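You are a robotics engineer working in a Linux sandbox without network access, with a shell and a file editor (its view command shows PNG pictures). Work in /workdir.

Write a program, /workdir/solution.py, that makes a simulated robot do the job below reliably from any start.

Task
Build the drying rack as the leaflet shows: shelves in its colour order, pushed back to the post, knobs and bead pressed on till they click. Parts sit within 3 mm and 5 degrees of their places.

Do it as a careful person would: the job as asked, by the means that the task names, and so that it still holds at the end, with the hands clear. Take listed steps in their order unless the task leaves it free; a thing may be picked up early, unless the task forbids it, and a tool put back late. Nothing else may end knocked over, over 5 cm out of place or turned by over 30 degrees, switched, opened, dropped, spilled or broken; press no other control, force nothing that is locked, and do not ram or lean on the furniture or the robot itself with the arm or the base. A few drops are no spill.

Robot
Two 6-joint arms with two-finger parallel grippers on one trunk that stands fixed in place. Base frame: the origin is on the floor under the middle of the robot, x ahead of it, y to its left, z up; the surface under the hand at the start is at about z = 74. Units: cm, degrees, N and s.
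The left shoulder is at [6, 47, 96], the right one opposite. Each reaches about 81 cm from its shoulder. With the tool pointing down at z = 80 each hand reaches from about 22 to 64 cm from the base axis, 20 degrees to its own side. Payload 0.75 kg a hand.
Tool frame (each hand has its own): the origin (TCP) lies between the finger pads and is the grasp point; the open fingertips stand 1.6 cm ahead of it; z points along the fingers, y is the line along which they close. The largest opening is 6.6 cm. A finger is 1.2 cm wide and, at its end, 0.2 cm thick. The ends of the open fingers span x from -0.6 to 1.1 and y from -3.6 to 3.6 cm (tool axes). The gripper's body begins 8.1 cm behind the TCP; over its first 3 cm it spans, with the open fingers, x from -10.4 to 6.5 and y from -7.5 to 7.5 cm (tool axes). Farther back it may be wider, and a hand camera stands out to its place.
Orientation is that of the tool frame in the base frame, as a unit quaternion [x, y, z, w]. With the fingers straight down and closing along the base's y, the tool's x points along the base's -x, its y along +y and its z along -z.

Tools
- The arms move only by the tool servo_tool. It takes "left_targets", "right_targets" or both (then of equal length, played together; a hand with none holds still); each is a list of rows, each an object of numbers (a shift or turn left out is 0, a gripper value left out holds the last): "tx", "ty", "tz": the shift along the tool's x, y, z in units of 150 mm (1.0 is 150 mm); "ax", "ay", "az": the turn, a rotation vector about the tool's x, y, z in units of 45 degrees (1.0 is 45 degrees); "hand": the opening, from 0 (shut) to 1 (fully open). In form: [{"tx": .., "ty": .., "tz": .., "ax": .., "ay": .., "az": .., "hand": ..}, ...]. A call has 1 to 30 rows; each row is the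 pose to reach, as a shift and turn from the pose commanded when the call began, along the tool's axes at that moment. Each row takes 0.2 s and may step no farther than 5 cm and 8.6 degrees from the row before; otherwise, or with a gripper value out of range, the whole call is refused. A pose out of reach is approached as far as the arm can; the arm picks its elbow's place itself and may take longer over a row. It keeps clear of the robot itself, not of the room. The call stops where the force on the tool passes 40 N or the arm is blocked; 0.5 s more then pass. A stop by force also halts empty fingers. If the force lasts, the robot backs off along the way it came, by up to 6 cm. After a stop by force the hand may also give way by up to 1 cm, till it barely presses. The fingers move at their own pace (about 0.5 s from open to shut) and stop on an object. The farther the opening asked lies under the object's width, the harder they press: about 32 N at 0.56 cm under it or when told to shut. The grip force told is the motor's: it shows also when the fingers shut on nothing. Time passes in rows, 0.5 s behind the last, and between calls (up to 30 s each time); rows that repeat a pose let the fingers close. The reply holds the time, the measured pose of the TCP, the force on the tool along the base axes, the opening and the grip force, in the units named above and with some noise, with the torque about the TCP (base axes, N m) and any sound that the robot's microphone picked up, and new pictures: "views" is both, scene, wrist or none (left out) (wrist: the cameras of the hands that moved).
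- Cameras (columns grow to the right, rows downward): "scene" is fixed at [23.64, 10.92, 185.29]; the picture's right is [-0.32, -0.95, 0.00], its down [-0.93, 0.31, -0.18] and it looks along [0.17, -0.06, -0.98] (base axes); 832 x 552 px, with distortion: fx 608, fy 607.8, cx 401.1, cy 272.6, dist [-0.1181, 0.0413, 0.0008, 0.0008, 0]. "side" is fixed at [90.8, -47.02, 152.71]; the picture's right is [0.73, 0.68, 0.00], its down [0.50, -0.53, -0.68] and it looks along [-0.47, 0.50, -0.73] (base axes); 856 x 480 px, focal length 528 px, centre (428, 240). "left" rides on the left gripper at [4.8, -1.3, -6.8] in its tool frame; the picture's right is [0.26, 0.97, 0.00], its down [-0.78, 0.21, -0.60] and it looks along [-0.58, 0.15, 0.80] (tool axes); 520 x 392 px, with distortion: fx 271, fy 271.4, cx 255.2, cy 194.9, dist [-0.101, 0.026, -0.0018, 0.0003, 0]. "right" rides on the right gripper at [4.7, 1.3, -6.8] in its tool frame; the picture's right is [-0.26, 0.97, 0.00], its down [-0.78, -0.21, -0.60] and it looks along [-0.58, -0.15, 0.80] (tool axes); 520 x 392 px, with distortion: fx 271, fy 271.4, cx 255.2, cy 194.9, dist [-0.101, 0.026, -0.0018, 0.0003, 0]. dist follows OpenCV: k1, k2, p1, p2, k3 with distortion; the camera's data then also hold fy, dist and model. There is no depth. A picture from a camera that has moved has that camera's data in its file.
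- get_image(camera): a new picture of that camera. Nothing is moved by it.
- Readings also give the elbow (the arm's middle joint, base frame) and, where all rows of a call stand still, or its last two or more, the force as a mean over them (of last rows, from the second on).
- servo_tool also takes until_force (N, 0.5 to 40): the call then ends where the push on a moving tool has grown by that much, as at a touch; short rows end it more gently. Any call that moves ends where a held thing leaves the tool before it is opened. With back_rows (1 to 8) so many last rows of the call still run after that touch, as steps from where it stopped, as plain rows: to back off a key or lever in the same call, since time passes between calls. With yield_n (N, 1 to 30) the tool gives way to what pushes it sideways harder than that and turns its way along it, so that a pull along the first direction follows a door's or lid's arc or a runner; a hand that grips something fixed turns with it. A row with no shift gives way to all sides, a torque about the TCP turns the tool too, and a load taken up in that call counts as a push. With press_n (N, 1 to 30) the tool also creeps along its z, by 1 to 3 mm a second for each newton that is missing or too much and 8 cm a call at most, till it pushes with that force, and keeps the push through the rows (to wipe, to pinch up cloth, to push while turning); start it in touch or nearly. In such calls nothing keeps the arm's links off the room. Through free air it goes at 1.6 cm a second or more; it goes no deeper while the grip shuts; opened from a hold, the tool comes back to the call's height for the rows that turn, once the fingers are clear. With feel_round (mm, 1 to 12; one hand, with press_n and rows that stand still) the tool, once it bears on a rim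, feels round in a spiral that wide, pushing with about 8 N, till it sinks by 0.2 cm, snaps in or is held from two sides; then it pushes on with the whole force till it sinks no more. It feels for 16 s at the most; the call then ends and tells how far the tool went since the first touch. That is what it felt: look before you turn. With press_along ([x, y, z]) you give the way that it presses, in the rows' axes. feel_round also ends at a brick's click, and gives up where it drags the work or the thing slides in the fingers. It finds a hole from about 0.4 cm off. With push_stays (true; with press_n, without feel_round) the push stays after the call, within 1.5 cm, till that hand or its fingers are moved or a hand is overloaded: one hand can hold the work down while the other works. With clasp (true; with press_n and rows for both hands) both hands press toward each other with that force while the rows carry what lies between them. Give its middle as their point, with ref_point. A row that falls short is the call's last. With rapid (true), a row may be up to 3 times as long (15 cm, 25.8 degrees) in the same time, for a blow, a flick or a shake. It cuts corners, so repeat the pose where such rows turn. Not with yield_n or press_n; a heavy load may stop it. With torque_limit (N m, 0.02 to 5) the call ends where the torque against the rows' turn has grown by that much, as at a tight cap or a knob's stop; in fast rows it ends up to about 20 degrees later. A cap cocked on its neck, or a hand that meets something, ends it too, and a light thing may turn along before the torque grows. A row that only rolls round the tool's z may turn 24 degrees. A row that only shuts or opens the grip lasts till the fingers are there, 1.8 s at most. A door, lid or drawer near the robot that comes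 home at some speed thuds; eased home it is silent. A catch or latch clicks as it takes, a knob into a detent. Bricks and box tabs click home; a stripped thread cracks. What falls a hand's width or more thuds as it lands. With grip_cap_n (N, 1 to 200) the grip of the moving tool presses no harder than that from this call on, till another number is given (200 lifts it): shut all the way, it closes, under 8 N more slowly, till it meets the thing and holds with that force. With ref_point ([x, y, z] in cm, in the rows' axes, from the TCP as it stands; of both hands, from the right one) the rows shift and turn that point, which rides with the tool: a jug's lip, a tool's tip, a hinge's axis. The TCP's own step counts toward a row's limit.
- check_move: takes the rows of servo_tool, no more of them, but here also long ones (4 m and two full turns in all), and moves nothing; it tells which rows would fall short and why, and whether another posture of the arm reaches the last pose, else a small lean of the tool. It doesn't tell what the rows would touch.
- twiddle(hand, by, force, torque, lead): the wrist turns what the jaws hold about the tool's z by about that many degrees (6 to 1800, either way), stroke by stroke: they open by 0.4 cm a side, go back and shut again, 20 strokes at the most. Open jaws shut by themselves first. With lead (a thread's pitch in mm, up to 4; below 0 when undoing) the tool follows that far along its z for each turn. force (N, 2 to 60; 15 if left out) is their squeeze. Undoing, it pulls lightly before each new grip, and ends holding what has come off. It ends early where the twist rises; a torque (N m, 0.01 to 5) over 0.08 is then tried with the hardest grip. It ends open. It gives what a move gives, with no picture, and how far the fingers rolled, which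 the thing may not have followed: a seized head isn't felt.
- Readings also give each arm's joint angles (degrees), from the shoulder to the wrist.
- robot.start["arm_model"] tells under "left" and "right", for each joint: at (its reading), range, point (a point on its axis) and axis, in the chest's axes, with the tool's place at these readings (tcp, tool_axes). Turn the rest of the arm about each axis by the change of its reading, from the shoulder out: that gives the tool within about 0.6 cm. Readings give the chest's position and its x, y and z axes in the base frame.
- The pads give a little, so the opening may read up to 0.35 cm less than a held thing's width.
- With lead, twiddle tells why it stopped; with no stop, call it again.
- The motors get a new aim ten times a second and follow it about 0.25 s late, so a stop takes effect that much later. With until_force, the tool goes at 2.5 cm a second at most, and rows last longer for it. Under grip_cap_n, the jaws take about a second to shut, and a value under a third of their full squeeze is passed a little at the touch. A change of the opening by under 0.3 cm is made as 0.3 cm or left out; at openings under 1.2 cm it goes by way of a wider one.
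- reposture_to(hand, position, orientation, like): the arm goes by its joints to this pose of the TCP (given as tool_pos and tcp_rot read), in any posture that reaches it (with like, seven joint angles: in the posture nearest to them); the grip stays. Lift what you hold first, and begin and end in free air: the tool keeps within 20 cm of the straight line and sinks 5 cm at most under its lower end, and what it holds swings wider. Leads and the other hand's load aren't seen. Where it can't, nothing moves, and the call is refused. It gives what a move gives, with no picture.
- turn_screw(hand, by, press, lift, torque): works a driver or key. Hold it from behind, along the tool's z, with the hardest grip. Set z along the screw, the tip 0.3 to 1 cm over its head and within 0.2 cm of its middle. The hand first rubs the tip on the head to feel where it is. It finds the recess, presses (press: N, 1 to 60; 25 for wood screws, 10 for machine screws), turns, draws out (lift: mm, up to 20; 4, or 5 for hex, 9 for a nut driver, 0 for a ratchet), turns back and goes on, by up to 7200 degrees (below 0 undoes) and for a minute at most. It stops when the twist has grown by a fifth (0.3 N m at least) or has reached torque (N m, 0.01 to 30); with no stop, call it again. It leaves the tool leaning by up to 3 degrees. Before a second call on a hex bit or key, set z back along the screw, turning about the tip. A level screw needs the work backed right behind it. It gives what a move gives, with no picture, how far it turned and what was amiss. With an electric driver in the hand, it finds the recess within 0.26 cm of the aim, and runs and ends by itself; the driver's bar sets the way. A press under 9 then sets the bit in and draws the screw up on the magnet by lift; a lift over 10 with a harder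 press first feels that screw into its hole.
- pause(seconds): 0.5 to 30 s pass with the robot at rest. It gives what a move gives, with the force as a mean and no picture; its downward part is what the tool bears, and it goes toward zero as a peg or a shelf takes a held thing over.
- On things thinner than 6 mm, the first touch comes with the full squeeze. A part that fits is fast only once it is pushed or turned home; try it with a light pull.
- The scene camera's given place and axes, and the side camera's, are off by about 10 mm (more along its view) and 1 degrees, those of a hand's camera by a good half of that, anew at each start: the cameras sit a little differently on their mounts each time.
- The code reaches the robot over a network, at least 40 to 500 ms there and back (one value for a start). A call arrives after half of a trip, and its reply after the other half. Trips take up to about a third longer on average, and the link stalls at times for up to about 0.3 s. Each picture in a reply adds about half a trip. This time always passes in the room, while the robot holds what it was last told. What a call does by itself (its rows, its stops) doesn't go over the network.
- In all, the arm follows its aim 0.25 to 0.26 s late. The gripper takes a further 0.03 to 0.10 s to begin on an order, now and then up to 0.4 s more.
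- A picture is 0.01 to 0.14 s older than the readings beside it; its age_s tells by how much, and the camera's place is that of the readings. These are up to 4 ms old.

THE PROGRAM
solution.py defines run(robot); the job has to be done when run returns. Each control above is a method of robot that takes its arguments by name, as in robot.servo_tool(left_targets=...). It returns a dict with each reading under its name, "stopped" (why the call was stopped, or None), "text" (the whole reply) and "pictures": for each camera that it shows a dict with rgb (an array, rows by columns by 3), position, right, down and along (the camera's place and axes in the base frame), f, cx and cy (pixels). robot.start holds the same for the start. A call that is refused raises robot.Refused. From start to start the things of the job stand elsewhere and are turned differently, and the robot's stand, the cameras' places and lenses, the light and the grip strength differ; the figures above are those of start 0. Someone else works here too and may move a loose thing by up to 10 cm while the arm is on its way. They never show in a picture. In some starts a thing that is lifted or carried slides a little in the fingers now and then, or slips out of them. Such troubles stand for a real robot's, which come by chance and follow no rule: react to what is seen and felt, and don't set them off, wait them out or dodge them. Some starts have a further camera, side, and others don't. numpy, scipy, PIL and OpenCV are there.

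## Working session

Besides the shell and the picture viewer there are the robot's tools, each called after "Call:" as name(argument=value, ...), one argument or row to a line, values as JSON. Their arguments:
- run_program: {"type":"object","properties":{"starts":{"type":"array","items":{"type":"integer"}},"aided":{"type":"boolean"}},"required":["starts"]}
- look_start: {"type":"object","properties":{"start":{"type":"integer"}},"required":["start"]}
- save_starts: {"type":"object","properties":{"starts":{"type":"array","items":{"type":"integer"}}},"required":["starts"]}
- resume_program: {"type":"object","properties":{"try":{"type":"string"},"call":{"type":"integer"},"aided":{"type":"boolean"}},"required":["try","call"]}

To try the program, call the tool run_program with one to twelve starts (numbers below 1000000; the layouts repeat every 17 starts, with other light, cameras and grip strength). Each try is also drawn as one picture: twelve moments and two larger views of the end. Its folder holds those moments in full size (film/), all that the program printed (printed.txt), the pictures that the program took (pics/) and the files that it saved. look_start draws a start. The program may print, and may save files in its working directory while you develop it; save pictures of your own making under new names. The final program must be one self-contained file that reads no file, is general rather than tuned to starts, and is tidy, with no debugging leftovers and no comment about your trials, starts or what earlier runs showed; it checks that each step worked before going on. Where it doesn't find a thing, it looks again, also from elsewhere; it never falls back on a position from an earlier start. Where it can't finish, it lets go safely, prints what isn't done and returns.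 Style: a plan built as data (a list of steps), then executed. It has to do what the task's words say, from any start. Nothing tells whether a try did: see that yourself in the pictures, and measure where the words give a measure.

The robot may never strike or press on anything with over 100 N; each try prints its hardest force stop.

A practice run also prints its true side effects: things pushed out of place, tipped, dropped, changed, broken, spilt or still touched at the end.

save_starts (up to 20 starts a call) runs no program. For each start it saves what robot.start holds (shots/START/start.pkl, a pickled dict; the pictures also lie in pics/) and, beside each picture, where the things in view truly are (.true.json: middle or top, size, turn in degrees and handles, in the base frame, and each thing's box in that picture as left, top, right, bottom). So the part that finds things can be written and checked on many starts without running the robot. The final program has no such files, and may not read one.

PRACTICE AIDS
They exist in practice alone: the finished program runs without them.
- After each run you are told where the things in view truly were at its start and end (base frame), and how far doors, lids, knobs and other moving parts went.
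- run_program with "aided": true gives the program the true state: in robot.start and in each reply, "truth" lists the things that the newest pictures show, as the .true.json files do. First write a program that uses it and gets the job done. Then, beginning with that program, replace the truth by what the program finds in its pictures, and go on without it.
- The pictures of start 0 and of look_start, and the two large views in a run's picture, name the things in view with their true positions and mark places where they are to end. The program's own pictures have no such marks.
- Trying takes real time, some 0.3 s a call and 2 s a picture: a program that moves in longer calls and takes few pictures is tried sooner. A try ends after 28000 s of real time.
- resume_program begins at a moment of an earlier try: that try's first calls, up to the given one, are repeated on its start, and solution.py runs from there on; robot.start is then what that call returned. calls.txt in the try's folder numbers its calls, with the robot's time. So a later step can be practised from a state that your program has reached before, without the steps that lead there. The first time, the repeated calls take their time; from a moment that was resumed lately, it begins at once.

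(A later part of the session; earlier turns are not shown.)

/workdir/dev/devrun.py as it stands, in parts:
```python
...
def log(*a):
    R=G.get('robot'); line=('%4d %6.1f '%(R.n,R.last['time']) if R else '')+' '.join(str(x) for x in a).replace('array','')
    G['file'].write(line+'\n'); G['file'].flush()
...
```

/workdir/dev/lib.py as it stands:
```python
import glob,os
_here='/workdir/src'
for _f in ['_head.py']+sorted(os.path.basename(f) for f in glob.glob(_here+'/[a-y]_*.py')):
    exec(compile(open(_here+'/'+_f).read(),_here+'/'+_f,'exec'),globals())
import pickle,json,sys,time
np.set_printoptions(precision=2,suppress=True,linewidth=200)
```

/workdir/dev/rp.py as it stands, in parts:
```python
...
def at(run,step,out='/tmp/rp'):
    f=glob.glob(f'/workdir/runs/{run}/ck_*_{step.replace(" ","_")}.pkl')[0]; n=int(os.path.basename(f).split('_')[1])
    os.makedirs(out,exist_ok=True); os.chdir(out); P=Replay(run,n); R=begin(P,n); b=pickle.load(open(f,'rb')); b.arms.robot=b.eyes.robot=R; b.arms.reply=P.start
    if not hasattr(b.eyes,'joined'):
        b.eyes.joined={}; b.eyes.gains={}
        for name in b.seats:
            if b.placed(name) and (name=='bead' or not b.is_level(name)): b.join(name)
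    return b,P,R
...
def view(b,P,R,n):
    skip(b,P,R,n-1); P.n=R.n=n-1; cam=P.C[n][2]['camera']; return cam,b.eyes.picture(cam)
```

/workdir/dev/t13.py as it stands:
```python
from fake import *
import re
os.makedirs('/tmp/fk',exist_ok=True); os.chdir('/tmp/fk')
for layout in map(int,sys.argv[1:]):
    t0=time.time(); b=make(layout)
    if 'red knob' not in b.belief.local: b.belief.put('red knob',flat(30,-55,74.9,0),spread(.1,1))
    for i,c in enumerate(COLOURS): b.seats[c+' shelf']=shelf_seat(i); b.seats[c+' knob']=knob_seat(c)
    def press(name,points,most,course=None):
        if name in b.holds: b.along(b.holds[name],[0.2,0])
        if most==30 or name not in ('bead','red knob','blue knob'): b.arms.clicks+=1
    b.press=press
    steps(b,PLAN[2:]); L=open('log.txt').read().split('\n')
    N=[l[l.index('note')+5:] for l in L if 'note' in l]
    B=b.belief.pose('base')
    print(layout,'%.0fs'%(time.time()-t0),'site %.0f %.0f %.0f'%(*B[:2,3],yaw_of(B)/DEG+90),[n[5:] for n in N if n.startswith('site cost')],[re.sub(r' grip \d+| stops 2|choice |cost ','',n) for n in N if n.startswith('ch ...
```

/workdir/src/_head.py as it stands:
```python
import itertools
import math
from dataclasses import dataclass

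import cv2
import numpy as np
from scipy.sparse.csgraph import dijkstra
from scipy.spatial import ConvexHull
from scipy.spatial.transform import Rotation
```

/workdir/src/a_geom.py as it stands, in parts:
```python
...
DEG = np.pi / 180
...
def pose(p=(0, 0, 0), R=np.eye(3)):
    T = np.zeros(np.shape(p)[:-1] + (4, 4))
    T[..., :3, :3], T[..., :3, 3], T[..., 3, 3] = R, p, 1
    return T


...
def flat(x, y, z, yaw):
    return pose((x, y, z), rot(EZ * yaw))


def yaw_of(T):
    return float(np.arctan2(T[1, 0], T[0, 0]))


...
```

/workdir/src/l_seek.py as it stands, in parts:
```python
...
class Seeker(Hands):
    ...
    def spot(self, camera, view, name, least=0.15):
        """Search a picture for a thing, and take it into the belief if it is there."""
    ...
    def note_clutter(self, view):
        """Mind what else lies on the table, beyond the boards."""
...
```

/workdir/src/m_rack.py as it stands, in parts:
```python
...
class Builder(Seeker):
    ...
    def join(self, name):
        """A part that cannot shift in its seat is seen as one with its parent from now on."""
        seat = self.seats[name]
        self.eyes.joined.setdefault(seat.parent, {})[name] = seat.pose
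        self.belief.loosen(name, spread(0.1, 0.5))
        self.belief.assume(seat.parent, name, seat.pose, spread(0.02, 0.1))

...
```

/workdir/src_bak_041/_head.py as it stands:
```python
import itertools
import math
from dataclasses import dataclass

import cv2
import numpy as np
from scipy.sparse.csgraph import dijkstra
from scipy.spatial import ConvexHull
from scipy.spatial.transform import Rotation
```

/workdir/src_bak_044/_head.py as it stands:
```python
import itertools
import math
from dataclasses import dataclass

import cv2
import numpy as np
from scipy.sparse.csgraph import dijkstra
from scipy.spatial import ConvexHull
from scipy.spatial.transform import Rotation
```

```bash
cd /workdir; sed -n 295,497p src/m_rack.py
```

```text
                return
            hand, tip = self.touch("base", BASE_FRONT, way)
            tool = self.arms.tool(hand)
            self.arms.creep(hand, moved(tool, apply(site, BASE_FRONT) - apply(tool, tip)), tip, 0.25, 0.3)
            self.belief.local["base"] = moved(site, (apply(self.arms.tool(hand), tip) - apply(site, BASE_FRONT)) * [1, 1, 0])
            self.belief.loosen("base", spread((0.5, 0.3, 0.02), (0.1, 0.1, 2.5)))
            self.draw_back(hand, way)
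            if not self.eyes.look(hand, "base"):
                raise Missing("base")
        raise Trouble("the base did not come to its site")

    # Parts that go into a seat

    def seated(self, name, short=0.0):
        """The part's pose in the room when it is so far short of its seat."""
        seat = self.seats[name]
        return self.belief.pose(seat.parent) @ seat.before(short)

    def way(self, name):
        seat = self.seats[name]
        return self.belief.pose(seat.parent)[:3, :3] @ seat.way

    def focus(self, hold, gate):
        """Have the eyes mind the part's nose, and the mouth that it has to find."""
        name, seat = hold.name, self.seats[hold.name]
        back = inv(self.in_rack(seat.parent))
        rack = {other: back @ self.in_rack(other) for other in self.things() if self.belief.rides(other, "base")}
        self.eyes.mind("mouth", seat.parent, rack, gate.middle, gate.reach, (0.1, 0.1, 0.05))
        self.eyes.mind("nose", name, {name: np.eye(4)}, apply(inv(hold.put), seat.nose), 3.5, 0.015)

    def nose(self, hold):
        """The part's nose in the tool's frame."""
        return apply(self.belief.pose("nose", hold.hand) @ inv(hold.put), self.seats[hold.name].nose)

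    def tool_for(self, hold, short, aside=(0, 0)):
        """The tool's pose when the part is so far short of its seat, with its nose a little beside its way.

        A part that already runs through one opening is swung about it. It also swings in the
        fingers then, which the tool follows only a little way.
        """
        seat, way = self.seats[hold.name], self.way(hold.name)
        T, step = self.belief.pose("mouth") @ seat.before(short), self.across(hold.name) @ aside
        depth = seat.gates[0].short - short
        tool = inv(self.belief.pose("nose", hold.hand))
        if len(seat.gates) == 1 or depth <= 4:
            return moved(T, step) @ hold.put @ tool
        pivot, pads = apply(T, seat.nose) - way * depth, FINGERTIP - 0.7 * EZ
        swung = rotvec((inv(tool) @ hold.take @ hold.grip.tool)[:3, :3])[1]
        tool = tool @ pose(pads, about(1, swung - np.clip(swung, -8 * DEG, 8 * DEG))) @ pose(-pads)
        return pose(pivot, rot(np.cross(way, step) / depth)) @ pose(-pivot) @ T @ hold.put @ tool

    def across(self, name):
        """Two directions across a part's way in; the second is upward if the way is level."""
        return frame((0, 0, 0), self.way(name), (0.1, 0.1, 1))[:3, :2]

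    def is_level(self, name):
        return abs(self.way(name)[2]) < 0.5

    def sway(self, name):
        """How far the rack's top has given way to a part, beyond the play of its joints."""
        parent = self.seats[name].parent
        given = self.belief.pose(parent) - self.belief.pose("base") @ self.in_rack(parent)
        return max(0.0, self.way(name) @ given[:3, 3] - SWAY)

    def short(self, hold):
        """How far the part's nose is short of its seat."""
        seat = self.seats[hold.name]
        home = apply(self.belief.pose("mouth") @ seat.pose, seat.nose)
        return float(self.way(hold.name) @ (home - apply(self.arms.tool(hold.hand), self.nose(hold))))

    def beside(self, hold, aside=(0, 0)):
        """How far the part's nose is beside where it is wanted."""
        return norm(self.arms.miss(hold.hand, self.tool_for(hold, self.short(hold), aside), self.nose(hold)))

    def fetch(self, name, hands=tuple(SIDE), more=()):
        """Take a part such that it can go into its seat; where one hold will not do, set it down in between."""
        def path():
            return [self.seated(name, d) for d in self.seats[name].shorts()]

        for hold in list(self.holds.values()):
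            if hold.name == name and self.suit(hold, path(), more):
                return hold
            self.put_aside(hold)
        self.locate(name)
        for _ in range(6):
            hold, spot = self.choose(name, path(), hands, more)
            stuck = self.placed(name)
            self.take(hold)
            (self.draw_out if stuck else self.lift)(hold)
            if spot is None:
                return hold
            self.set_down(hold, spot)
        raise Trouble("the %s cannot be taken as it has to be" % name)

    def draw_out(self, hold):
        """Draw a held part out of its seat along its own line, as it is."""
        name, seat, T = hold.name, self.seats[hold.name], self.belief.pose(hold.name)
        axis = T[:3, :3] @ (seat.way @ seat.pose[:3, :3])
        homes = self.seated(name), self.belief.pose("base") @ self.in_rack(name)
        out = seat.shorts()[-1] - min(self.way(name) @ (home - T)[:3, 3] for home in homes)
        goal = moved(self.arms.tool(hold.hand), -axis * np.sign(axis @ self.way(name)) * max(out, 0))
        self.arms.line(hold.hand, goal, 0.7, free=False)

    def bring(self, hold):
        """Carry the part before its seat, and tell which cameras look on."""
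        name, hand, seat = hold.name, hold.hand, self.seats[hold.name]
        self.focus(hold, seat.gates[0])
        poses, cameras = [self.tool_for(hold, d) for d in seat.shorts()], [hand]
        parent, opening = self.belief.pose(seat.parent), self.arms.opening[hand]
        sweep = self.sweep(hand, poses + [backed(poses[0], HOVER), moved(poses[-1], EZ * 5)], opening + SPARE)
        loads = KINDS[name].boxes.at([T @ self.belief.local[name] for T in poses])
        way = self.belief.pose("base")[:3, :3] @ seat.sight_way
        if self.watch(OTHER[hand], apply(parent, seat.sights), 19, way, [sweep, loads],
                      [self.sweep(hand, poses[3:4], opening)], self.misses[name][-2:]):
            cameras.append(OTHER[hand])
        else:
            self.make_way(hand, poses)
        if seat.slides:
            above = moved(poses[-1], EZ * max(0.0, PLATFORM + 3 - self.seated(name)[2, 3]))
            self.travel(hand, moved(above, -self.way(name) * 1.5))
            self.sight(hold, [hand], "base")
            self.arms.line(hand, moved(self.tool_for(hold, seat.shorts()[-1]), EZ * 1.5), 1.5)
        else:
            self.travel(hand, poses[-1])
        self.engaged = hold
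        self.sight(hold, cameras, "base", details=["mouth"])
        return cameras

    def marks(self, name, *more):
        """The things that show where a part's seat is; they may have been nudged."""
        marks = list(dict.fromkeys([*more, self.seats[name].parent]))
        for mark in marks:
            self.belief.loosen(mark, NUDGED[mark.split()[-1]])
        if name == "bead":
            self.belief.assume("yoke", "rod", self.seats["rod"].before(0.1), spread((0.2, 50, 50), 50))
        return marks

    def sight(self, hold, cameras, *more, details=()):
        """See how the part lies to its seat."""
        name = hold.name
        marks = self.marks(name, *more)
        details = [*details, *["nose"] * bool(KINDS[name].shape.radius > 7 and name != "yoke" and "shelf" not in name)]
        self.belief.loosen(name, self.eyes.in_fingers(name, spread((0.015, 0.005, 0.015), (0.1, 0.3, 0.1))))
        looks = [self.eyes.verdicts(camera, *marks, name, *details) for camera in cameras]
        trace("nose", self, hold)
        if not any(look[name] for look in looks):
            raise Trouble("the %s cannot be seen in the fingers" % name)
        gone = [mark for mark in marks if {look[mark] for look in looks} - {None} == {False}]
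        if more and marks[-1] in gone:
            raise Missing(gone[0])

    def along(self, hold, shorts, aside=(0, 0), free=False):
        """Take the part through points of its way in."""
        poses, way = [self.tool_for(hold, d, aside) for d in shorts], self.way(hold.name)
        point = self.nose(hold) if self.is_level(hold.name) else None
        path = self.arms.readings(hold.hand, poses, point, None if self.seats[hold.name].slides else way)
        self.arms.run(hold.hand, path, free=free)

    def wiggle(self, hold, gate, aside, turned):
        """Move the nose about where it is held up, pressing lightly, and on a firm rim harder toward the end."""
        name, hand = hold.name, hold.hand
        way, nose, middle = self.way(name), self.nose(hold), self.tool_for(hold, self.short(hold), aside)
        radii = np.insert(WIGGLE, -2, [0.24] * 10 * gate.firm)
        crosswise = name == "rod" and self.short(hold) < gate.short - 0.5
        circles = np.array([radius * heading((2.4 if crosswise else 0.95) * k + turned)[:2] for k, radius in enumerate(radii)])
        path = self.arms.readings(hand, moved(middle, circles @ self.across(name).T), nose, way)
        newtons = np.maximum(1.6, np.linspace(-2, 4.5, len(path)) * gate.firm)
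        self.arms.run(hand, path + np.outer(newtons, self.arms.strained(hand, path[0], nose, way)), free=False)
        self.belief.loosen(name, self.eyes.in_fingers(name, spread((0.03, 0.005, 0.03), (0.1, 0.8, 0.1))))

    def aim(self, hold, gate, aside, cameras):
        """Draw the nose back and bring it to the brink of an opening, until it is seen to stand before it."""
        brink = gate.short + (0.6 if self.is_level(hold.name) else 1.0)
        for _ in range(3):
            self.along(hold, np.r_[np.arange(self.short(hold), brink + STROKE[0], 0.7)[1:], brink + STROKE], aside, free=True)
            self.sight(hold, cameras)
            if self.beside(hold, aside) < 0.25 and self.short(hold) > gate.short + 0.1:
                break

    def advance(self, hold, gate, short, aside, cameras):
        """Take the part on along its way in; False if something holds it up."""
        for attempt, over in enumerate((0, 0.15, 0.4, 0.7)):
            before = self.short(hold)
            aim = short - over * (before < gate.short - 0.35)
            self.along(hold, np.linspace(before, aim, 6 if before - short < 1.5 else 9)[1:], aside, hold.name == "rod" and not attempt)
            for _ in range(0 if gate.firm else 2 if gate.give else 1):
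                lag = self.short(hold) - gate.short + gate.give
                if lag > 0.12:
                    aim -= min(lag, 0.6) + 0.1
                    self.along(hold, np.linspace(self.short(hold), aim, 5)[1:], aside)
            trace("nose", self, hold)
            if self.short(hold) > short + 0.25 and gate.firm:
                self.belief.loosen(hold.name, self.eyes.in_fingers(hold.name, PIVOTED))
            self.sight(hold, cameras)
            if self.short(hold) < short + 0.25:
                return True
            if attempt or abs(self.short(hold) - gate.short) < 0.2 or self.sway(hold.name) > 0.4:
                self.wiggle(hold, gate, aside, 2.4 * attempt)
                trace("note", "wiggled")
                self.sight(hold, cameras)
                if self.short(hold) < short + 0.25:
                    return True
                if self.short(hold) > gate.short - (0.35 if attempt else 0.1) or self.sway(hold.name) > 0.6:
```

```bash
cd /workdir; cat src/k_hands.py
```

```text
# ------------------------------------------------------- taking and carrying

REST = np.array([30, -18, 112, 0, 80, 0]) * DEG
ASIDE = np.array([88, -16, 112, 0, 80, 0]) * DEG
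HOVER = 5.5
SPARE = 1.3
LIFT = 3.0
AWKWARD = 5.0
STRADDLE = {"base": OPEN, "rod": 0.9, "bead": 0.9}
UNSEEN = Boxes.of((26, 60, -80, 80, TABLE, 96), (60, 100, -45, 45, TABLE, 101))
FLAT = spread((50, 50, 0.03), (0.1, 0.1, 500))


@dataclass
class Hold:
    """How a thing is taken: by which hand and grip, turned how where it lies and where it goes."""
    name: str
    hand: str
    grip: Grip
    take: np.ndarray
    put: np.ndarray
    origin: np.ndarray = None


def backed(T, cm):
    return T @ shift(z=-cm)


def lifted(T):
    return [T, moved(T, EZ * LIFT)]


def pecks(radius):
    """Where to try an opening: at its middle, then round about."""
    return np.array([(0, 0)] * 2 + [radius * heading(k * 0.8 * np.pi + 9 * radius)[:2] for k in range(5)])


def pokes(way, opening):
    """Poses in which the fingers push at the origin along a way, and their foremost points. Open ones have to be square to it."""
    tools = np.array([frame((0, 0, 0), math.sin(tilt) * heading(swing) - math.cos(tilt) * EZ, flip * heading(swing + np.pi / 2))
                      for tilt in np.r_[0:20:5, 20:61:10] * DEG for flip in (1, -1)
                      for swing in math.atan2(way[1], way[0]) + np.arange(24) * 15 * DEG])
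    tools = tools[(tools[:, :3, 2] @ way > 0.05) & (np.abs(tools[:, :3, 1] @ way) < (0.1 if opening else 0.4))]
    tips = FINGERTIP + np.outer(np.clip(1.5 * tools[:, :3, 0] @ way, -0.49, 0.49), EX)
    tools[:, :3, 3] = -np.einsum("nij,nj->ni", tools[:, :3, :3], tips)
    return tools, tips


class Hands:
    """Moves that any step needs: getting about, looking, taking and letting go."""

    def __init__(self, robot):
        self.belief = Belief()
        self.arms = Arms(robot, self.belief)
        self.eyes = Eyes(robot, self.belief, self.arms)
        self.fixed, self.clutter, self.reserved = [FURNITURE, UNSEEN], Boxes.of(), Boxes.of()
        self.holds, self.latest, self.failed = {}, None, []

    def things(self):
        return [name for name in KINDS if name in self.belief.local]

    def boxes(self, name, origin=None):
        return KINDS[name].boxes.at(self.belief.pose(name, origin))

    def held(self, hand):
        return [name for name in self.things() if self.belief.holder(name) == hand]

    def arm(self, hand):
        return Boxes.join([arm_boxes(hand, self.arms.posture(hand), self.arms.opening[hand])]
                          + [self.boxes(name) for name in self.held(hand)])

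    def space(self, hand, opening, touch=(), without=(), more=(), alone=False):
        """What the arm has to keep clear of; alone leaves out the other arm and what either holds."""
        lying = [n for n in self.things() if not self.belief.holder(n) and n not in (*touch, *without)]
        obstacles = self.fixed + [self.clutter] + [self.boxes(n) for n in lying] + list(more) + ([] if alone else [self.arm(OTHER[hand])])
        load = [] if alone else [self.boxes(n, hand) for n in self.held(hand)]
        return Space(hand, opening, obstacles, [self.boxes(n) for n in touch], Boxes.join(load) if load else None)

    def go(self, hand, q, opening=None):
        """Take the arm to a posture along a clear route."""
        if q is None:
            raise Trouble("out of the %s arm's reach" % hand)
        start = self.arms.posture(hand)
        if joint_way(start, q) < 0.5 and opening is None:
            return
        width = max(self.arms.opening[hand], opening or 0)

        def plan():
            apart = arm_boxes(hand, q, width).room(self.arm(OTHER[hand])).min() > 0.8
            return self.space(hand, width).route(start, q) if apart else None

        route = plan()
        if route is None and not self.held(OTHER[hand]) and not self.resting(OTHER[hand]):
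            self.rest(OTHER[hand])
            route = plan()
        if route is None:
            raise NoWay("no clear way for the %s arm" % hand)
        self.arms.follow(hand, route, opening, 0.8 if self.held(hand) else 1.2)

    def travel(self, hand, goal, opening=None):
        self.go(hand, posture(hand, goal), opening)

    def rest(self, hand, where=REST):
        self.go(hand, where * [-SIDE[hand], 1, 1, 1, 1, 1])

    def resting(self, hand):
        return any(joint_way(self.arms.posture(hand), q * [-SIDE[hand], 1, 1, 1, 1, 1]) < 4 for q in (REST, ASIDE))

    def sweep(self, hand, poses, opening):
        """The room that an arm takes up at some tool poses."""
        postures = [posture(hand, T) for T in poses]
        return Boxes.join([arm_boxes(hand, q, opening) for q in postures if q is not None])

    def make_way(self, hand, poses):
        """Put the other arm to rest if it stands where this one is to work."""
        if not self.held(OTHER[hand]) and self.arm(OTHER[hand]).room(self.sweep(hand, poses, OPEN)).min() < 2.5:
            self.rest(OTHER[hand])

    def viewpoints(self, hand, points, far, way=None, avoid=(), screens=(), shun=()):
        """Postures from which the hand's camera sees the points, the best first.

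        The first points count most; way is the wanted line of sight, and the longer, the more it is wanted.
        The camera is rather not near the places in shun.
        """
        points = np.reshape(points, (-1, 3))
        middle, mount = points.mean(0), self.belief.local[hand + " camera"]
        outward = math.atan2(*(middle - shoulder(hand))[1::-1])
        sight = mount[:3, :3] @ unit([0, -0.3, 1])
        leans = [(0, 0), (20, 180)] + [(tilt, swing) for tilt in (20, 40, 60) for swing in (-50, -25, 0, 25, 50)]
        tilt, swing, roll, cm = np.array([(*lean, roll, cm) for lean in leans for roll in range(0, 360, 20)
                                          for cm in (far, far * 1.25, far * 1.55)]).T
        R = about(2, outward + swing * DEG) @ about(1, np.pi - tilt * DEG) @ about(2, roll * DEG)
        found, good = postures_for(hand, pose(middle - R @ mount[:3, 3] - R @ sight * cm[:, None], R))
        costs = 0.5 * strain(found) + joint_way(self.arms.posture(hand), found) / 60 + (cm / far - 1) * 1.5
        costs += 0 if way is None else 6 * (norm(way) - R @ sight @ way)
        costs += sum(3 * np.exp(-np.sum((R @ sight - unit(middle - place)) ** 2, 1) / 0.2) for place in shun)
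        found, costs = found[good], costs[good]
        if not len(found):
            return []
        room = self.space(hand, OPEN, more=avoid).room(found)
        blocks = Boxes.join([self.boxes(n) for n in self.things() if n not in BOARDS
                             and self.belief.holder(n) is None] + list(screens))
        good = []
        for cost, q, left in zip(costs, found, room):
            if left >= SAFE_GAP:
                T = forward(hand, q)
                eye = apply(T, mount[:3, 3])
                near = points + unit(eye - points) * 0.6
                hidden = Boxes.join([blocks, finger_boxes(OPEN - 1).at(T), finger_boxes(OPEN).at(T)]).hides(eye, near, -0.05)
                seen = apply(inv(T @ mount), points)
                hidden |= (np.abs(seen[:, :2]) > seen[:, 2:] * [0.85, 0.66]).any(1)
                lost = np.average(hidden, weights=1 / (1.0 + np.arange(len(points))))
                if lost < 0.6:
                    good.append((cost + 8 * lost, q))
        return [q for _, q in sorted(good, key=lambda item: item[0])]

    def watch(self, hand, *wishes):
        """Take an empty hand's camera to one of its viewpoints; False if there is no such place."""
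        for q in [] if self.held(hand) else self.viewpoints(hand, *wishes)[:2]:
            try:
                self.go(hand, q, OPEN)
                return True
            except NoWay:
                continue
        return False

    @staticmethod
    def rate(space, tools):
        """How much each line of tool poses is disliked, without bound if it cannot be had; it is entered at its first."""
        _, across, down = np.moveaxis(tools[..., 0, 2, :3], -1, 0)
        postures, good = line_postures(space.hand, np.concatenate([backed(tools[..., :1, :, :], HOVER * 0.8), tools], -3))
        strains = strain(postures)
        costs = strains[..., 1] + 0.4 * strains.max(-1) + 6 * np.abs(across)
        good = good[..., -1] & (np.abs(across) < 0.5) & (down < -0.4)
        if good.any():
            rooms = space.rooms(postures[good].reshape(-1, 6)).reshape(3, good.sum(), -1).min(2)
            fingers, body = rooms[0], rooms[1:].min(0)
            costs[good] += 2 * np.maximum(0.1 - fingers, 0) + 12 * np.maximum(-fingers, 0) + 1.2 * np.maximum(1.6 - body, 0) ** 2
            good[good] = (fingers > -0.35) & (body > 0)
        return np.where(good, costs, np.inf)

    def options(self, name, path, hands=tuple(SIDE), more=(), without=()):
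        """The ways to hold a thing at path[0] and along the other poses: cost and turn by hand and grip."""
        kind, found = KINDS[name], {}
        opening = min(OPEN, max(grip.width for grip in kind.grips) + SPARE)
        tools = np.array(path) @ (np.array(kind.turns) @ np.array([[grip.tool] for grip in kind.grips]))[:, :, None]
        for hand in hands:
            space = self.space(hand, opening, without=[name, *without], more=more, alone=True)
            space.all = Boxes.join([space.all, kind.boxes.at(path[0])])
            for number, costs in enumerate(self.rate(space, tools)):
                if np.isfinite(costs.min()):
                    grip = kind.grips[number]
                    shun = sum(1.0 + 1.5 * (hold.grip is grip) for hold in self.failed if (hold.name, hold.hand) == (name, hand))
                    found[hand, number] = costs.min() + grip.cost / 2 + shun / 2, kind.turns[costs.argmin()]
        return found

    def ground(self, points):
        """The height of the table or board under each point."""
        on = [(np.abs(apply(inv(self.belief.pose(n)), points)[..., :2]) < BOARD_HALF).all(-1)
              for n in BOARDS if n in self.belief.local]
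        return TABLE + BOARD * np.any(on, axis=0)

    def spots(self, name):
        """Poses in which the thing can be set down, clear of all else and near to either hand."""
        kind, found = KINDS[name], []
        others = Boxes.join([self.boxes(n)[int(n in BOARDS):].columns(1.2 * self.belief.rides(n, "base"))
                             for n in self.things() if not self.belief.rides(n, name)] + [self.clutter, self.reserved])
        grid = np.array([(x, y, 0) for x in np.arange(30, 58, 2.0) for y in np.arange(-50, 51, 2.0)])
        outline = kind.shape.corners - kind.shape.centre
        for rest in kind.rests:
            spins = len(kind.turns) > 4 and abs(rest[2, 2]) > 0.9
            for R in [turn(EZ, a * DEG) @ rest for a in range(0, 1 if spins else 360, 45)]:
                under = self.ground(grid[:, None] + (outline + unit(outline) * 0.8) @ R[:3, :3].T)
                middle = apply(R, kind.shape.centre) * [1, 1, 0]
                poses = np.array([moved(R, p - middle + EZ * z) for p, z in zip(grid, under[:, 0])])
                room = kind.boxes.at(poses).room(others).reshape(len(poses), -1).min(1)
                costs = np.linalg.norm(grid - [[(40, 16, 0)], [(40, -16, 0)], [(34, 0, 0)]], axis=2) - 6 * room
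                costs[:, (room < 0.8) | (np.ptp(under, axis=1) > 0)] = np.inf
                found += [poses[index] for index in set(costs.argmin(1)) if np.isfinite(costs.min())]
        return found

    def choose(self, name, path, hands=tuple(SIDE), more=()):
        """How to take a thing toward path[0], and where to set it down on the way if one hold will not do."""
        corners = apply(self.belief.pose(name), KINDS[name].shape.corners)
        places = [moved(self.belief.pose(name), EZ * np.clip(np.max(self.ground(corners) - corners[:, 2]), 0, BOARD)), None]
        options = [self.options(name, lifted(places[0])), self.options(name, path, hands, more)]

        def best(i, j):
            return min([(options[i][key][0] + options[j][key][0], key) for key in options[i] if key in options[j]],
                       default=(np.inf, None))

        if best(0, 1)[0] > AWKWARD and options[0] and options[1]:
            places += self.spots(name)
            options += [self.options(name, lifted(T)) for T in places[2:]]
        stops = shortest_path([[best(i, j)[0] + AWKWARD * 0.7 for j in range(len(places))] for i in range(len(places))])
        if stops is None:
            raise Missing(name, "cannot be taken to its place as it lies")
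        hand, number = key = best(0, stops[1])[1]
        take, put = options[0][key][1], options[stops[1]][key][1]
        trace("note", "choice %s %s cost %.1f grip %d stops %d" % (name, hand, best(0, stops[1])[0], number, len(stops)))
        return Hold(name, hand, KINDS[name].grips[number], take, put @ inv(take)), places[stops[1]]

    def pinch(self, hold):
        """Bring the fingers to a thing, by sight, and shut them on it."""
        name, hand, arms, width = hold.name, hold.hand, self.arms, hold.grip.width

        def goal():
            return self.belief.pose(name) @ hold.take @ hold.grip.tool

        self.make_way(hand, [goal(), backed(goal(), HOVER)])
        for _ in range(3):
            before = goal()
            self.travel(hand, backed(before, HOVER * 0.8), OPEN)
            if not self.eyes.look(hand, name):
                raise Missing(name)
            if gap(before, goal())[0] < 1.2 and gap(before, goal())[1] < 10 * DEG:
                break
        arms.line(hand, backed(goal(), 3.0), 0.9, min(OPEN, width + self.spare(name)))
        arms.line(hand, backed(goal(), 1.7), 0.7, point=FINGERTIP)
        arms.settle(hand, backed(goal(), 1.6), FINGERTIP, goal()[:3, 2], 0.1)
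        arms.line(hand, goal(), 0.6, free=False, point=FINGERTIP)
        trace("miss", "take", arms.miss(hand, goal(), FINGERTIP))
        if 0.35 < norm(arms.miss(hand, goal(), FINGERTIP)) < 0.8:
            arms.line(hand, goal(), 0.3, free=False, point=FINGERTIP)
        if norm(arms.miss(hand, goal(), FINGERTIP)) > 0.45:
            arms.line(hand, backed(goal(), HOVER * 0.8), free=False)
            self.belief.loosen(name, SHIFTED / 4)
            raise Trouble("the fingers did not get down to the " + name)
        arms.settle(hand, goal(), FINGERTIP, goal()[:3, 2], 0.12, 1)
        found = arms.grip(hand, 0)
        trace("note", "grip %s %.2f for %.2f, force %s" % (name, found, width, arms.reply[hand + "_gripper_force"]))
        if not width - 0.6 < found < width + 0.3:
            arms.grip(hand, width + self.spare(name))
            arms.line(hand, backed(arms.tool(hand), HOVER * 0.8))
            raise Missing(name, "is not between the fingers as it should be")

    def take(self, hold):
        """Pinch a thing; from now on it rides with the hand."""
        name, self.latest = hold.name, hold
        self.pinch(hold)
        self.holds[name] = hold
        hold.origin = None if self.belief.parent[name] else self.belief.pose(name)
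        self.belief.attach(name, hold.hand)
        self.belief.loosen(name, self.eyes.in_fingers(name, spread((0.03, 0.1, 0.03), (1.0, 0.7, 1.0))))
        self.centre_in_fingers(name, inv(hold.take @ hold.grip.tool))

    @staticmethod
    def spare(name):
        return 0.55 if name == "base" else SPARE

    def centre_in_fingers(self, name, planned):
        """Shut fingers have the thing midway between them, with its faces along theirs."""
        belief = self.belief
        now = belief.local[name]
        rows = lever(FINGERTIP - now[:3, 3])
        d = rows @ offset(now, planned)
        information = np.diag([0, 1 / 0.03 ** 2, 0, 1 / (0.8 * DEG) ** 2, 0, 1 / (0.8 * DEG) ** 2])
        belief.learn(belief.parent[name], name, rows.T @ information @ rows, rows.T @ information @ d)

    def lift(self, hold):
        """Raise a thing clear of where it lay, and see how it sits in the fingers."""
        height = self.belief.pose(hold.name)[2, 3] + LIFT
        for _ in range(3):
            rise = height - self.belief.pose(hold.name)[2, 3]
            if rise < 0.6:
                break
            self.arms.line(hold.hand, moved(self.arms.tool(hold.hand), EZ * rise), 0.8, free=False)
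            self.eyes.look(hold.hand, hold.name)

    def set_down(self, hold, place):
        """Put a held thing down on the table or a board, or into its socket."""
        hand = hold.hand

        def goal(high):
            return moved(place @ hold.put @ inv(self.belief.local[hold.name]), EZ * high)

        def lower(high, aside):
            self.arms.line(hand, moved(goal(high), [*aside, 0]), 0.3, free=False)
            return self.eyes.look(hand, hold.name) and self.arms.tool(hand)[2, 3] < goal(high + 0.4)[2, 3]

        self.make_way(hand, [goal(0), goal(LIFT)])
        self.travel(hand, goal(LIFT))
        socket = SOCKETS.get(hold.name, 0.0) * (place[2, 2] > 0.9)
        for aside in np.r_[pecks(0.15), pecks(0.3)]:
            self.eyes.look(hand, hold.name)
            self.arms.line(hand, moved(goal(socket + 0.8), [*aside, 0]), 0.8)
            if not socket:
                self.arms.line(hand, goal(-0.15), 0.3, free=False)
            if not socket or (lower(socket - 0.7, aside) and lower(0.1, aside)):
                break
            self.arms.line(hand, goal(LIFT), 0.8, free=False)
        else:
            raise Trouble("the %s does not go into its holder" % hold.name)
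        self.let_go(hold)
        self.belief.loosen(hold.name, spread(0.3, 5))
        self.belief.assume(None, hold.name, place @ hold.put, FLAT)
        self.arms.grip(hand, OPEN)
        if not self.eyes.look(hand, hold.name):
            raise Missing(hold.name)

    def move_away(self, name):
        """Lay a thing on a free spot near by."""
        T = self.belief.pose(name)
        taking = self.options(name, lifted(T))
        ways = [(taking[key][0] + cost + gap(T, spot)[0] / 10, key, put, spot) for spot in self.spots(name)
                for key, (cost, put) in self.options(name, lifted(spot)).items() if key in taking]
        if not ways:
            raise Missing(name, "cannot be moved out of the way")
        _, (hand, number), put, spot = min(ways, key=lambda way: way[0])
        take = taking[hand, number][1]
        hold = Hold(name, hand, KINDS[name].grips[number], take, put @ inv(take))
        self.take(hold)
        self.lift(hold)
        self.set_down(hold, spot)

    def suit(self, hold, path, more=()):
        """Turn a held thing, as it truly sits in the fingers, the best way for a path; False if no way will do."""
        turns = np.array(KINDS[hold.name].turns)
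        space = self.space(hold.hand, hold.grip.width + SPARE, more=more, alone=True)
        costs = self.rate(space, np.array(path) @ (turns @ inv(self.belief.local[hold.name]))[:, None])
        hold.put = turns[costs.argmin()]
        return np.isfinite(costs.min())

    def put_aside(self, hold):
        """Put a held thing back where it was or into its holder, or else where there is room for it."""
        name = hold.name
        home = self.belief.pose(HOLDERS[name][0]) @ HOLDERS[name][1] if name in HOLDERS else None
        for place in (hold.origin, home, *self.spots(name)):
            if place is not None and self.suit(hold, lifted(place)):
                return self.set_down(hold, place)
        self.rest(hold.hand)
        poses = moved(self.arms.tool(hold.hand), -np.outer(np.arange(0, 30, 0.3), EZ))
        postures, good = line_postures(hold.hand, poses)
        clear = np.logical_and.accumulate(good & (self.space(hold.hand, hold.grip.width).room(postures) > 0))
        self.arms.line(hold.hand, poses[max(clear.sum() - 1, 0)], 0.8, free=False)
        self.let_go(hold)
        raise Missing(name, "was put down as it hung")

    def touch(self, name, point, way, hands=tuple(SIDE), more=(), depth=0.0):
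        """Bring the fingertips along a way to a point of a thing, and so far on; tell the hand and its foremost point."""
        opening = STRADDLE.get(name, 0.0)
        tools, tips = pokes(way, opening)

        def lines(shorts):
            return np.stack([moved(tools, apply(self.belief.pose(name), point) - way * d) for d in shorts], 1)

        riders = [other for other in self.things() if self.belief.rides(other, name)]
        costs = {hand: self.rate(self.space(hand, opening, riders, more=more, alone=True), lines([2.5, 0]))
                 + 0.05 * joint_way(self.arms.posture(hand), postures_for(hand, lines([0])[:, 0])[0])
                 + np.interp(tools[:, :3, 2] @ way, (0, 0.4, 1), (6, 1.2, 0)) for hand in hands if not self.held(hand)}
        hand = min(costs, key=lambda key: costs[key].min(), default=None)
        if not hand or not np.isfinite(costs[hand].min()):
            raise Trouble("no hand can push the " + name)
        best = costs[hand].argmin()
        start = lines([2.5])[best, 0]
        if len(hands) > 1:
            self.make_way(hand, [start, backed(start, HOVER)])
        self.travel(hand, backed(start, 1.5), OPEN)
        if not self.eyes.look(hand, name):
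            raise Missing(name)
        self.arms.grip(hand, opening)
        start, near, end = lines([2.0, 0.7, -depth])[best]
        self.arms.line(hand, start, 0.8)
        self.arms.line(hand, near, 0.6, point=tips[best])
        self.arms.settle(hand, near, tips[best], way, 0.15, 1)
        self.arms.line(hand, end, 0.25, free=False, point=tips[best])
        trace("miss", "poke", self.arms.miss(hand, end, tips[best]))
        return hand, tips[best]

    def draw_back(self, hand, way):
        """Take the fingers away from what they have pushed along a way, and open them."""
        self.arms.line(hand, backed(moved(self.arms.tool(hand), -way * 2.2), 2.0), 0.8, free=False)
        self.arms.grip(hand, OPEN)

    def let_go(self, hold, parent=None):
        """Leave a held thing where it is."""
        del self.holds[hold.name]
        self.belief.attach(hold.name, parent)
        self.belief.loosen(hold.name, spread(0.08, 1.0))
        self.withdraw(hold)

    def withdraw(self, hold):
        """Open the fingers and draw them back."""
        hand = hold.hand
        self.arms.grip(hand, min(OPEN, hold.grip.width + self.spare(hold.name)))
        self.arms.line(hand, backed(self.arms.tool(hand), HOVER * 0.75), 1.0, free=False)


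class NoWay(Trouble):
    """An arm cannot get to where it is wanted."""


class Missing(Trouble):
    """A thing is not where it was thought to be."""

    def __init__(self, name, how="is not where it was"):
        super().__init__("the %s %s" % (name, how))
        self.name = name
```

```bash
cd /workdir/dev; cat fk.sh; cat mk.py; (time timeout 500 python t13.py 11) 2>&1 | tail -15
```

```text
cd /workdir/dev; S=${1:-t13}; sed 's#/tmp/fk#/tmp/fk2#g' $S.py > /workdir/dev/_b.py; python $S.py 0 1 2 3 4 5 6 7 8 > /tmp/a.txt 2>&1 & python _b.py 9 10 11 12 13 14 15 16 > /tmp/b.txt 2>&1; wait; cat /tmp/a.txt /tmp/b.txt | sed "s/'//g; s/ shelf//g; s/ panel//g; s/left/L/g; s/right/R/g"
"""Join the sources and the logging harness into one file."""
import glob,re,ast,sys
parts=[open('/workdir/src/_head.py').read()]+[open(f).read() for f in sorted(glob.glob('/workdir/src/[a-y]_*.py'))]
s="import sys,types,os,pickle,traceback\n__name__='lib'; lib=sys.modules['lib']=types.ModuleType('lib')\n"+'\n\n\n'.join(p.strip('\n') for p in parts)+'\n'
d=open('/workdir/dev/devrun.py').read()
cut=lambda a,b:d[d.index(a):d.index(b)]
s+='\nnp.set_printoptions(precision=2,suppress=True,linewidth=200)\nlib.__dict__.update(globals())\n'+cut('class Counted','lib.trace=trace')+cut('def save(','def load(')+cut('def finish','def find_ck')
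s+='def run(robot):\n    steps(Worker(begin(robot)),PLAN%s)\n'%(sys.argv[1] if len(sys.argv)>1 else '')
ast.parse(s); open('/workdir/solution.py','w').write(s); print(len(s.split('\n')),'lines')
11 38s site 45 5 -1 ['cost 16.4 nearer 4 []'] ['blue shelf left 0.2 stops 3', 'yellow shelf left 4.1', 'red shelf right 0.0 stops 3'] [] []

real	0m38.536s
user	0m36.699s
sys	0m2.016s
```

```bash
cd /workdir/dev; cat rp.py; ls ../runs/044_start100 | head -30; ls ../runs/044_start100/pics | grep scene | head -30; ls ../runs/044_start90/pics | grep scene | head -30
```

```text
"""Open-loop replay of a recorded run."""
from devrun import *
import devrun
class Replay:
    class Refused(Exception): pass
    def __init__(s,run,n):
        s.d='/workdir/runs/'+run; s.C={c[0]:c for c in pickle.load(open(s.d+'/calls.pkl','rb'))}; s.n=n
        pics=sorted((f for f in glob.glob(s.d+'/pics/*.png') if not os.path.basename(f).startswith('000')),key=lambda f:int(os.path.basename(f).split('_')[0]))
        s.pics=dict(zip([k for k,c in s.C.items() if c[1]=='get_image'],pics))
        s.start=[c[3] for k,c in s.C.items() if k<=n and 'time' in c[3]][-1]
    def pic(s,n):
        p=json.load(open(s.pics[n][:-3]+'json')); p['rgb']=cv2.imread(s.pics[n])[...,::-1].copy(); return p
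    def step(s,kind,**kw):
        s.n+=1; c=s.C[s.n]; assert c[1]==kind and (kind!='get_image' or kw==c[2]),('diverged',s.n,kind,c[1])
        return dict(c[3],pictures={kw['camera']:s.pic(s.n)} if kind=='get_image' else {})
    def get_image(s,**kw): return s.step('get_image',**kw)
    def servo_tool(s,**kw): return s.step('servo_tool',**kw)
def at(run,step,out='/tmp/rp'):
    f=glob.glob(f'/workdir/runs/{run}/ck_*_{step.replace(" ","_")}.pkl')[0]; n=int(os.path.basename(f).split('_')[1])
    os.makedirs(out,exist_ok=True); os.chdir(out); P=Replay(run,n); R=begin(P,n); b=pickle.load(open(f,'rb')); b.arms.robot=b.eyes.robot=R; b.arms.reply=P.start
    if not hasattr(b.eyes,'joined'):
        b.eyes.joined={}; b.eyes.gains={}
        for name in b.seats:
            if b.placed(name) and (name=='bead' or not b.is_level(name)): b.join(name)
    return b,P,R
def skip(b,P,R,n):
    """Feed the readings up to call n."""
    while P.n<n:
        P.n+=1; R.n+=1
        if 'time' in P.C[P.n][3]: b.arms.read(P.C[P.n][3])
def view(b,P,R,n):
    skip(b,P,R,n-1); P.n=R.n=n-1; cam=P.C[n][2]['camera']; return cam,b.eyes.picture(cam)
calls.pkl
calls.txt
ck_000_survey.pkl
ck_009_leaflet.pkl
ck_010_base.pkl
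ck_042_left_panel.pkl
ck_076_right_panel.pkl
ck_108_post.pkl
ck_137_push.pkl
ck_150_yoke.pkl
ck_182_rod.pkl
ck_243_bead.pkl
ck_314_blue_shelf.pkl
ck_314_room.pkl
ck_369_blue_knob.pkl
ck_408_check1.pkl
ck_433_green_shelf.pkl
ck_487_green_knob.pkl
ck_518_check2.pkl
ck_547_yellow_shelf.pkl
film
film.png
log.txt
ov
pics
printed.txt
solution.py
000_scene.json
000_scene.png
004_scene.json
004_scene.png
014_scene.json
014_scene.png
283_scene.json
283_scene.png
286_scene.json
286_scene.png
599_scene.json
599_scene.png
602_scene.json
602_scene.png
000_scene.json
000_scene.png
004_scene.json
004_scene.png
013_scene.json
013_scene.png
363_scene.json
363_scene.png
366_scene.json
366_scene.png
371_scene.json
371_scene.png
389_scene.json
389_scene.png
392_scene.json
392_scene.png
396_scene.json
396_scene.png
413_scene.json
413_scene.png
416_scene.json
416_scene.png
418_scene.json
418_scene.png
435_scene.json
435_scene.png
438_scene.json
438_scene.png
440_scene.json
440_scene.png
```

```bash
cd /workdir/dev; cat > t90.py <<'E'
from rp import *
import lib
from lib import *
b,P,R=at('044_start100','yellow shelf')
ns=[k for k,c in P.C.items() if c[1]=='get_image' and c[2]['camera']=='scene']
print(ns)
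print('before',b.belief.pose('yellow shelf')[:3,3],np.degrees(yaw_of(b.belief.pose('yellow shelf'))))
print('base',b.belief.pose('base')[:3,3],np.degrees(yaw_of(b.belief.pose('base'))))
n=[k for k in ns if k>547][0]
cam,v=view(b,P,R,n)
print(b.spot(cam,v,'yellow shelf'))
print('after',b.belief.pose('yellow shelf')[:3,3],np.degrees(yaw_of(b.belief.pose('yellow shelf'))))
import copy
T0=b.belief.pose('base').copy()
for dx,dy,da in ((8,0,20),(-5,6,-25),(2,-9,10),(3,3,5)):
    T=flat(T0[0,3]+dx,T0[1,3]+dy,T0[2,3],yaw_of(T0)+da*DEG)
    b.belief.local['base']=T
    import time; t=time.time()
    ok=b.spot(cam,v,'base')
    print(ok,b.belief.pose('base')[:3,3]-T0[:3,3],np.degrees(yaw_of(b.belief.pose('base'))-yaw_of(T0)),time.time()-t)
b.note_clutter(v); print(len(b.clutter))
E
python t90.py 2>&1 | tail -40
```

```text
[3, 10, 250, 253, 552, 555]
before [30.33 38.56 74.53] 169.25947009971873
base [45.17 -1.49 76.04] -87.3622331117651
True
after [30.3  38.55 74.44] 169.2242603739686
True [-0.01 -0.04 -0.04] -0.1026048620995728 1.015998363494873
True [-0.01 -0.03 -0.04] -0.13054194039446915 1.0111582279205322
True [-0.   -0.04 -0.04] -0.11705145940346409 1.016434907913208
True [-0.01 -0.03 -0.04] -0.12770458609036273 1.0535154342651367
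Traceback (most recent call last):
  File "/workdir/dev/t90.py", line 21, in <module>
    b.note_clutter(v); print(len(b.clutter))
                             ~~~^^^^^^^^^^^
TypeError: object of type 'Boxes' has no len()
```

```bash
cd /workdir; cat dev/lg.sh; cat dev/summ.py; grep -n "def trace" -A60 dev/devrun.py | head -120
```

```text
# usage: lg.sh run step-regex next-regex [grep -v pattern]
awk "/STEP $2/{f=1;next} /STEP /{f=0} f" /workdir/runs/$1/log.txt | grep -v "${3:- see }" | sed "s/ sd \[.*//; s/  */ /g; s/\[ /[/g; s/ \]/]/g; s/'//g; s/[()]//g; s/, / /g" | cut -c1-${W:-150}
import sys,re
import os; ALL=os.environ.get('ALL')
for d in sys.argv[1:]:
    out=[]; cur=None
    for l in open(d+'/log.txt'):
        if ' STEP ' in l:
            cur=dict(name=l.split('STEP ')[1].strip(),n=int(l[:4]),t=float(l[5:12]),peck=0,wig=0,poke=0,grip=0,notes=[],N=None,end=0); out.append(cur)
        if cur is None: continue
        try: cur['end']=float(l[5:12])
        except ValueError: pass
        cur['peck']+='note peck' in l; cur['wig']+='wiggled' in l; cur['poke']+='miss poke' in l; cur['grip']+='note grip' in l
        if '  press ' in l: cur['N']=l.split('press ')[1].split()[0]
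        if 'heard' in l: cur['notes'].append(re.findall("heard': '([^']*)",l)[0])
        if 'stopped in' in l: cur['notes'].append('STOP')
        if 'TROUBLE' in l: cur['notes'].append('T:'+l.split('TROUBLE ')[1].strip()[:50])
    sh=lambda n:n.replace(' panel','P').replace(' shelf','S').replace(' knob','K').replace('left','L').replace('right','R')
    print(d.split('/')[-1],'; '.join('%s@%d %ds'%(sh(c['name']),c['n'],c['end']-c['t'])+''.join(' %s%d'%(k[:2] if k!='wig' else 'w',c[k]) for k in('grip','peck','wig','poke') if c[k]>(k in('grip','peck')))+(' N'+c['N'] if c['N'] else '')+(' '+','.join(dict.fromkeys(c['notes'])) if c['notes'] else '') for c in out if ALL or c['grip']>1+(c['name']=='base')*2 or c['peck']>2 or c['wig']>2 or c['poke']>2 or any(n[:2] in('T:','ST') for n in c['notes'])))
22:def trace(kind,*a):
23-    if kind=='see':
24-        cam,name,view,m,prior,sur=a
25-        log('  see',cam,name,'sup %.2f n %d far %.0f sur %.0f'%(m.support,len(m.points),norm(m.points.mean(0)),sur),offset(prior,m.pose)*U)
26-        if G.get('view') is not view: G['view']=view; G['im']=cv2.resize(np.uint8(view.rgb.clip(0,255))[...,::-1],None,fx=2,fy=2,interpolation=cv2.INTER_CUBIC)
27-        for u,v in (view.project(m.points)+0.5)*2-0.5: cv2.circle(G['im'],(int(round(u)),int(round(v))),1,(0,255,0) if m.support>=lib.SURE else (255,0,255),-1)
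28-        os.makedirs('ov',exist_ok=True); cv2.imwrite('ov/%03d_%s.jpg'%(G['robot'].n,cam),G['im'])
29-    elif kind=='nose':
30-        b,h=a; seat=b.seats[h.name]; P=b.belief.pose('nose','mouth')@inv(h.put); sh=b.short(h); S=seat.before(sh)
31-        log('  nose %5.2f'%sh,apply(P,seat.nose)-apply(S,seat.nose),offset(S,P)[3:]/DEG,b.arms.reply[h.hand+'_contact_force'],'lean %.2f'%(b.way(h.name)@(b.belief.pose(seat.parent)-b.belief.pose('base')@b.in_rack(seat.parent))[:3,3]),'sd',np.sqrt(np.diag((lambda L:L@b.belief.doubt('nose','mouth')@L.T)(lever(apply(P,seat.nose)-(P@h.put)[:3,3])))[:3]))
32-    elif kind=='press':
33-        b,sunk,N,goals=a
34-        log('  press',N,'sunk %.2f'%sunk,*[(hand,offset(goals[hand],b.arms.tool(hand))*U,b.arms.reply[hand+'_contact_force']) for hand in goals])
35-    elif kind=='spot':
36-        cam,name,sc,T=a; t=G.get('truth',{}).get(name)
37-        log('  spot',cam,name,sc,'' if T is None else T[:3,3],'' if t is None or T is None else 'err %s %.0f'%(T[:3,3]-t[:3,3],gap(T,t)[1]/DEG))
38-    elif kind=='hole':
39-        view,name,T,ratio=a; u,v=view.project(T[:3,3]).astype(int); im=np.pad(np.uint8(view.rgb.clip(0,255)),((40,40),(40,40),(0,0)))[v:v+80,u:u+80,::-1]
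40-        log('  hole',name,'%.2f slant %.2f'%(ratio,unit(inv(T)[:3,3])[2])); os.makedirs('ov',exist_ok=True); cv2.imwrite('ov/hole_%03d_%03d.png'%(G['robot'].n,ratio*100),im)
41-    elif kind=='trouble': log('TROUBLE',a[0])
42-    elif kind=='seat': log('  seat',a[0],a[1]*U)
43-    else: log(' ',kind,*a)
44-lib.trace=trace
45-def start_truth(layout):
46-    th={}
47-    for f in glob.glob(f'/workdir/shots/{layout}/pics/*.true.json'):
48-        for t in json.load(open(f))['things']: th[t['name'],tuple(t['centre'])]=t
49-    return list(th.values())
50-def which_layout(start):
51-    b=[t for t in start['truth'] if t['name']=='rack base'][0]['centre']
52-    return min(range(17),key=lambda s:norm(np.array([t for t in start_truth(s) if t['name']=='rack base'][0]['centre'])-b))
53-def colour_of(layout,t):
54-    st=pickle.load(open(f'/workdir/shots/{layout}/start.pkl','rb')); best=None
55-    for cam in('scene','side'):
56-        p=st['pictures'][cam]; v=View(p)
57-        for tt in json.load(open(f'/workdir/shots/{layout}/pics/000_{cam}.true.json'))['things']:
58-            if tt['name']==t['name'] and tt['centre']==t['centre'] and 'box' in tt:
59-                x0,y0,x1,y1=tt['box']; px=v.rgb[max(y0,0):y1,max(x0,0):x1].reshape(-1,3).astype(float); r,g,b=px.T; s=px.sum(1)+30
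60-                sc={'blue':((b-r)/s>0.2)&(b>g*1.2)&(g>r),'green':((g-r)/s>0.15)&(g>b*1.2),'yellow':((g-b)/s>0.24)&(r>g),'red':((r-g)/s>0.3)}
61-                for c,m in sc.items():
62-                    if (c in('blue','yellow'))==(t['centre'][1]>np.mean([u['centre'][1] for u in start_truth(layout) if u['name']=='side panel'])) and len(m) and (best is None or m.mean()>best[0]): best=(m.mean(),c)
63-    return best[1] if best else '?'
64-def true_poses(layout):
65-    out={}; T=start_truth(layout); pans=sorted([t for t in T if t['name']=='side panel'],key=lambda t:-t['centre'][1])
66-    for t,nm,sg in zip(pans,('left','right'),(1,-1)):
67-        yaw=(t['yaw']-(0 if sg>0 else 180))*DEG; P=flat(*t['centre'][:2],74.6+TENON,yaw)@shift(-0.4*sg,0,0); out[nm+' panel']=P
68-        out[nm+' board']=moved(P@shift(12.5*sg,-10,0),EZ*(74-P[2,3]))
69-    for t in T:
70-        n=t['name']; c=np.array(t['centre']); yaw=t.get('yaw',0)*DEG
71-        if n=='rack base': out['base']=flat(c[0],c[1],76,yaw)
72-        if n=='stop post': out['post']=flat(c[0],c[1],74.6,0)
73-        if n=='yoke': out['yoke']=flat(c[0],c[1],76.03,yaw)
74-        if n=='handle rod': out['rod']=frame(c,out['left board'][:3,0],EZ)@shift(z=-6.42)
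75-        if n=='end bead': out['bead']=frame(c,out['right board'][:3,0],EZ)
76-        if n=='slatted shelf': out[colour_of(layout,t)+' shelf']=flat(c[0],c[1],c[2]-0.89,yaw)@shift(0,2.28,0)
77-        if n=='shelf knob': out[colour_of(layout,t)+' knob']=flat(*c,0)@turn(EX,(t['tilt'] if t['tilt']>60 else 0)*DEG)
78-    for kind in(' shelf',' knob'):
79-        if '?'+kind in out: out[[c+kind for c in COLOURS if c+kind not in out][0]]=out.pop('?'+kind)
80-    return out
81-def init_from_truth(b,layout):
82-    for n,T in true_poses(layout).items():
```

```bash
cd /workdir; python - <<'E'
import glob,re
for f in sorted(glob.glob('runs/04[2-4]_*/log.txt')):
    step='';out=[];last=None
    for l in open(f):
        if ' STEP ' in l: step=l.split('STEP ')[1].strip()
        m=re.search(r'  press (\d+) sunk (\S+)',l)
        if m:
            if last and int(m[1])<=last[1]: out.append(last)
            last=(step[:1],int(m[1]),float(m[2]))
    if last: out.append(last)
    print(f.split('/')[1],' '.join('%s%d:%.1f'%o for o in out))
E
cd dev; python mk.py; cp -r ../src ../src_bak_045
```

```text
042_start83 
043_start64 
043_start67 
043_start74 
043_start75 
043_start77 
043_start81 
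043_start82 
043_start83 
044_start100 b4:0.2 b10:0.1 b8:1.4 g6:1.4
044_start102 b4:-0.0 b12:0.1 b8:1.3 g14:1.6 y8:1.5 r14:1.9 r12:1.1
044_start87 b4:0.3 b6:0.1 b14:1.4 g8:1.2 y8:1.4 r14:1.5 r8:1.2
044_start88 b4:0.1 b8:0.1 b8:0.8 g8:1.5 y12:1.1 r14:2.3
044_start90 
044_start94 b4:0.1 b10:-0.0 b8:1.4 g8:1.1 y14:1.4 r14:2.0 r6:1.5
044_start96 b4:0.3 b6:0.1 b8:1.5 g6:1.0 y14:1.6 r14:1.6 r12:1.4
044_start98 b4:0.1 b8:0.2 b8:1.4 g10:1.6 y14:1.5 y12:1.1 r14:2.0 r8:2.9 r8:1.7
3358 lines
```

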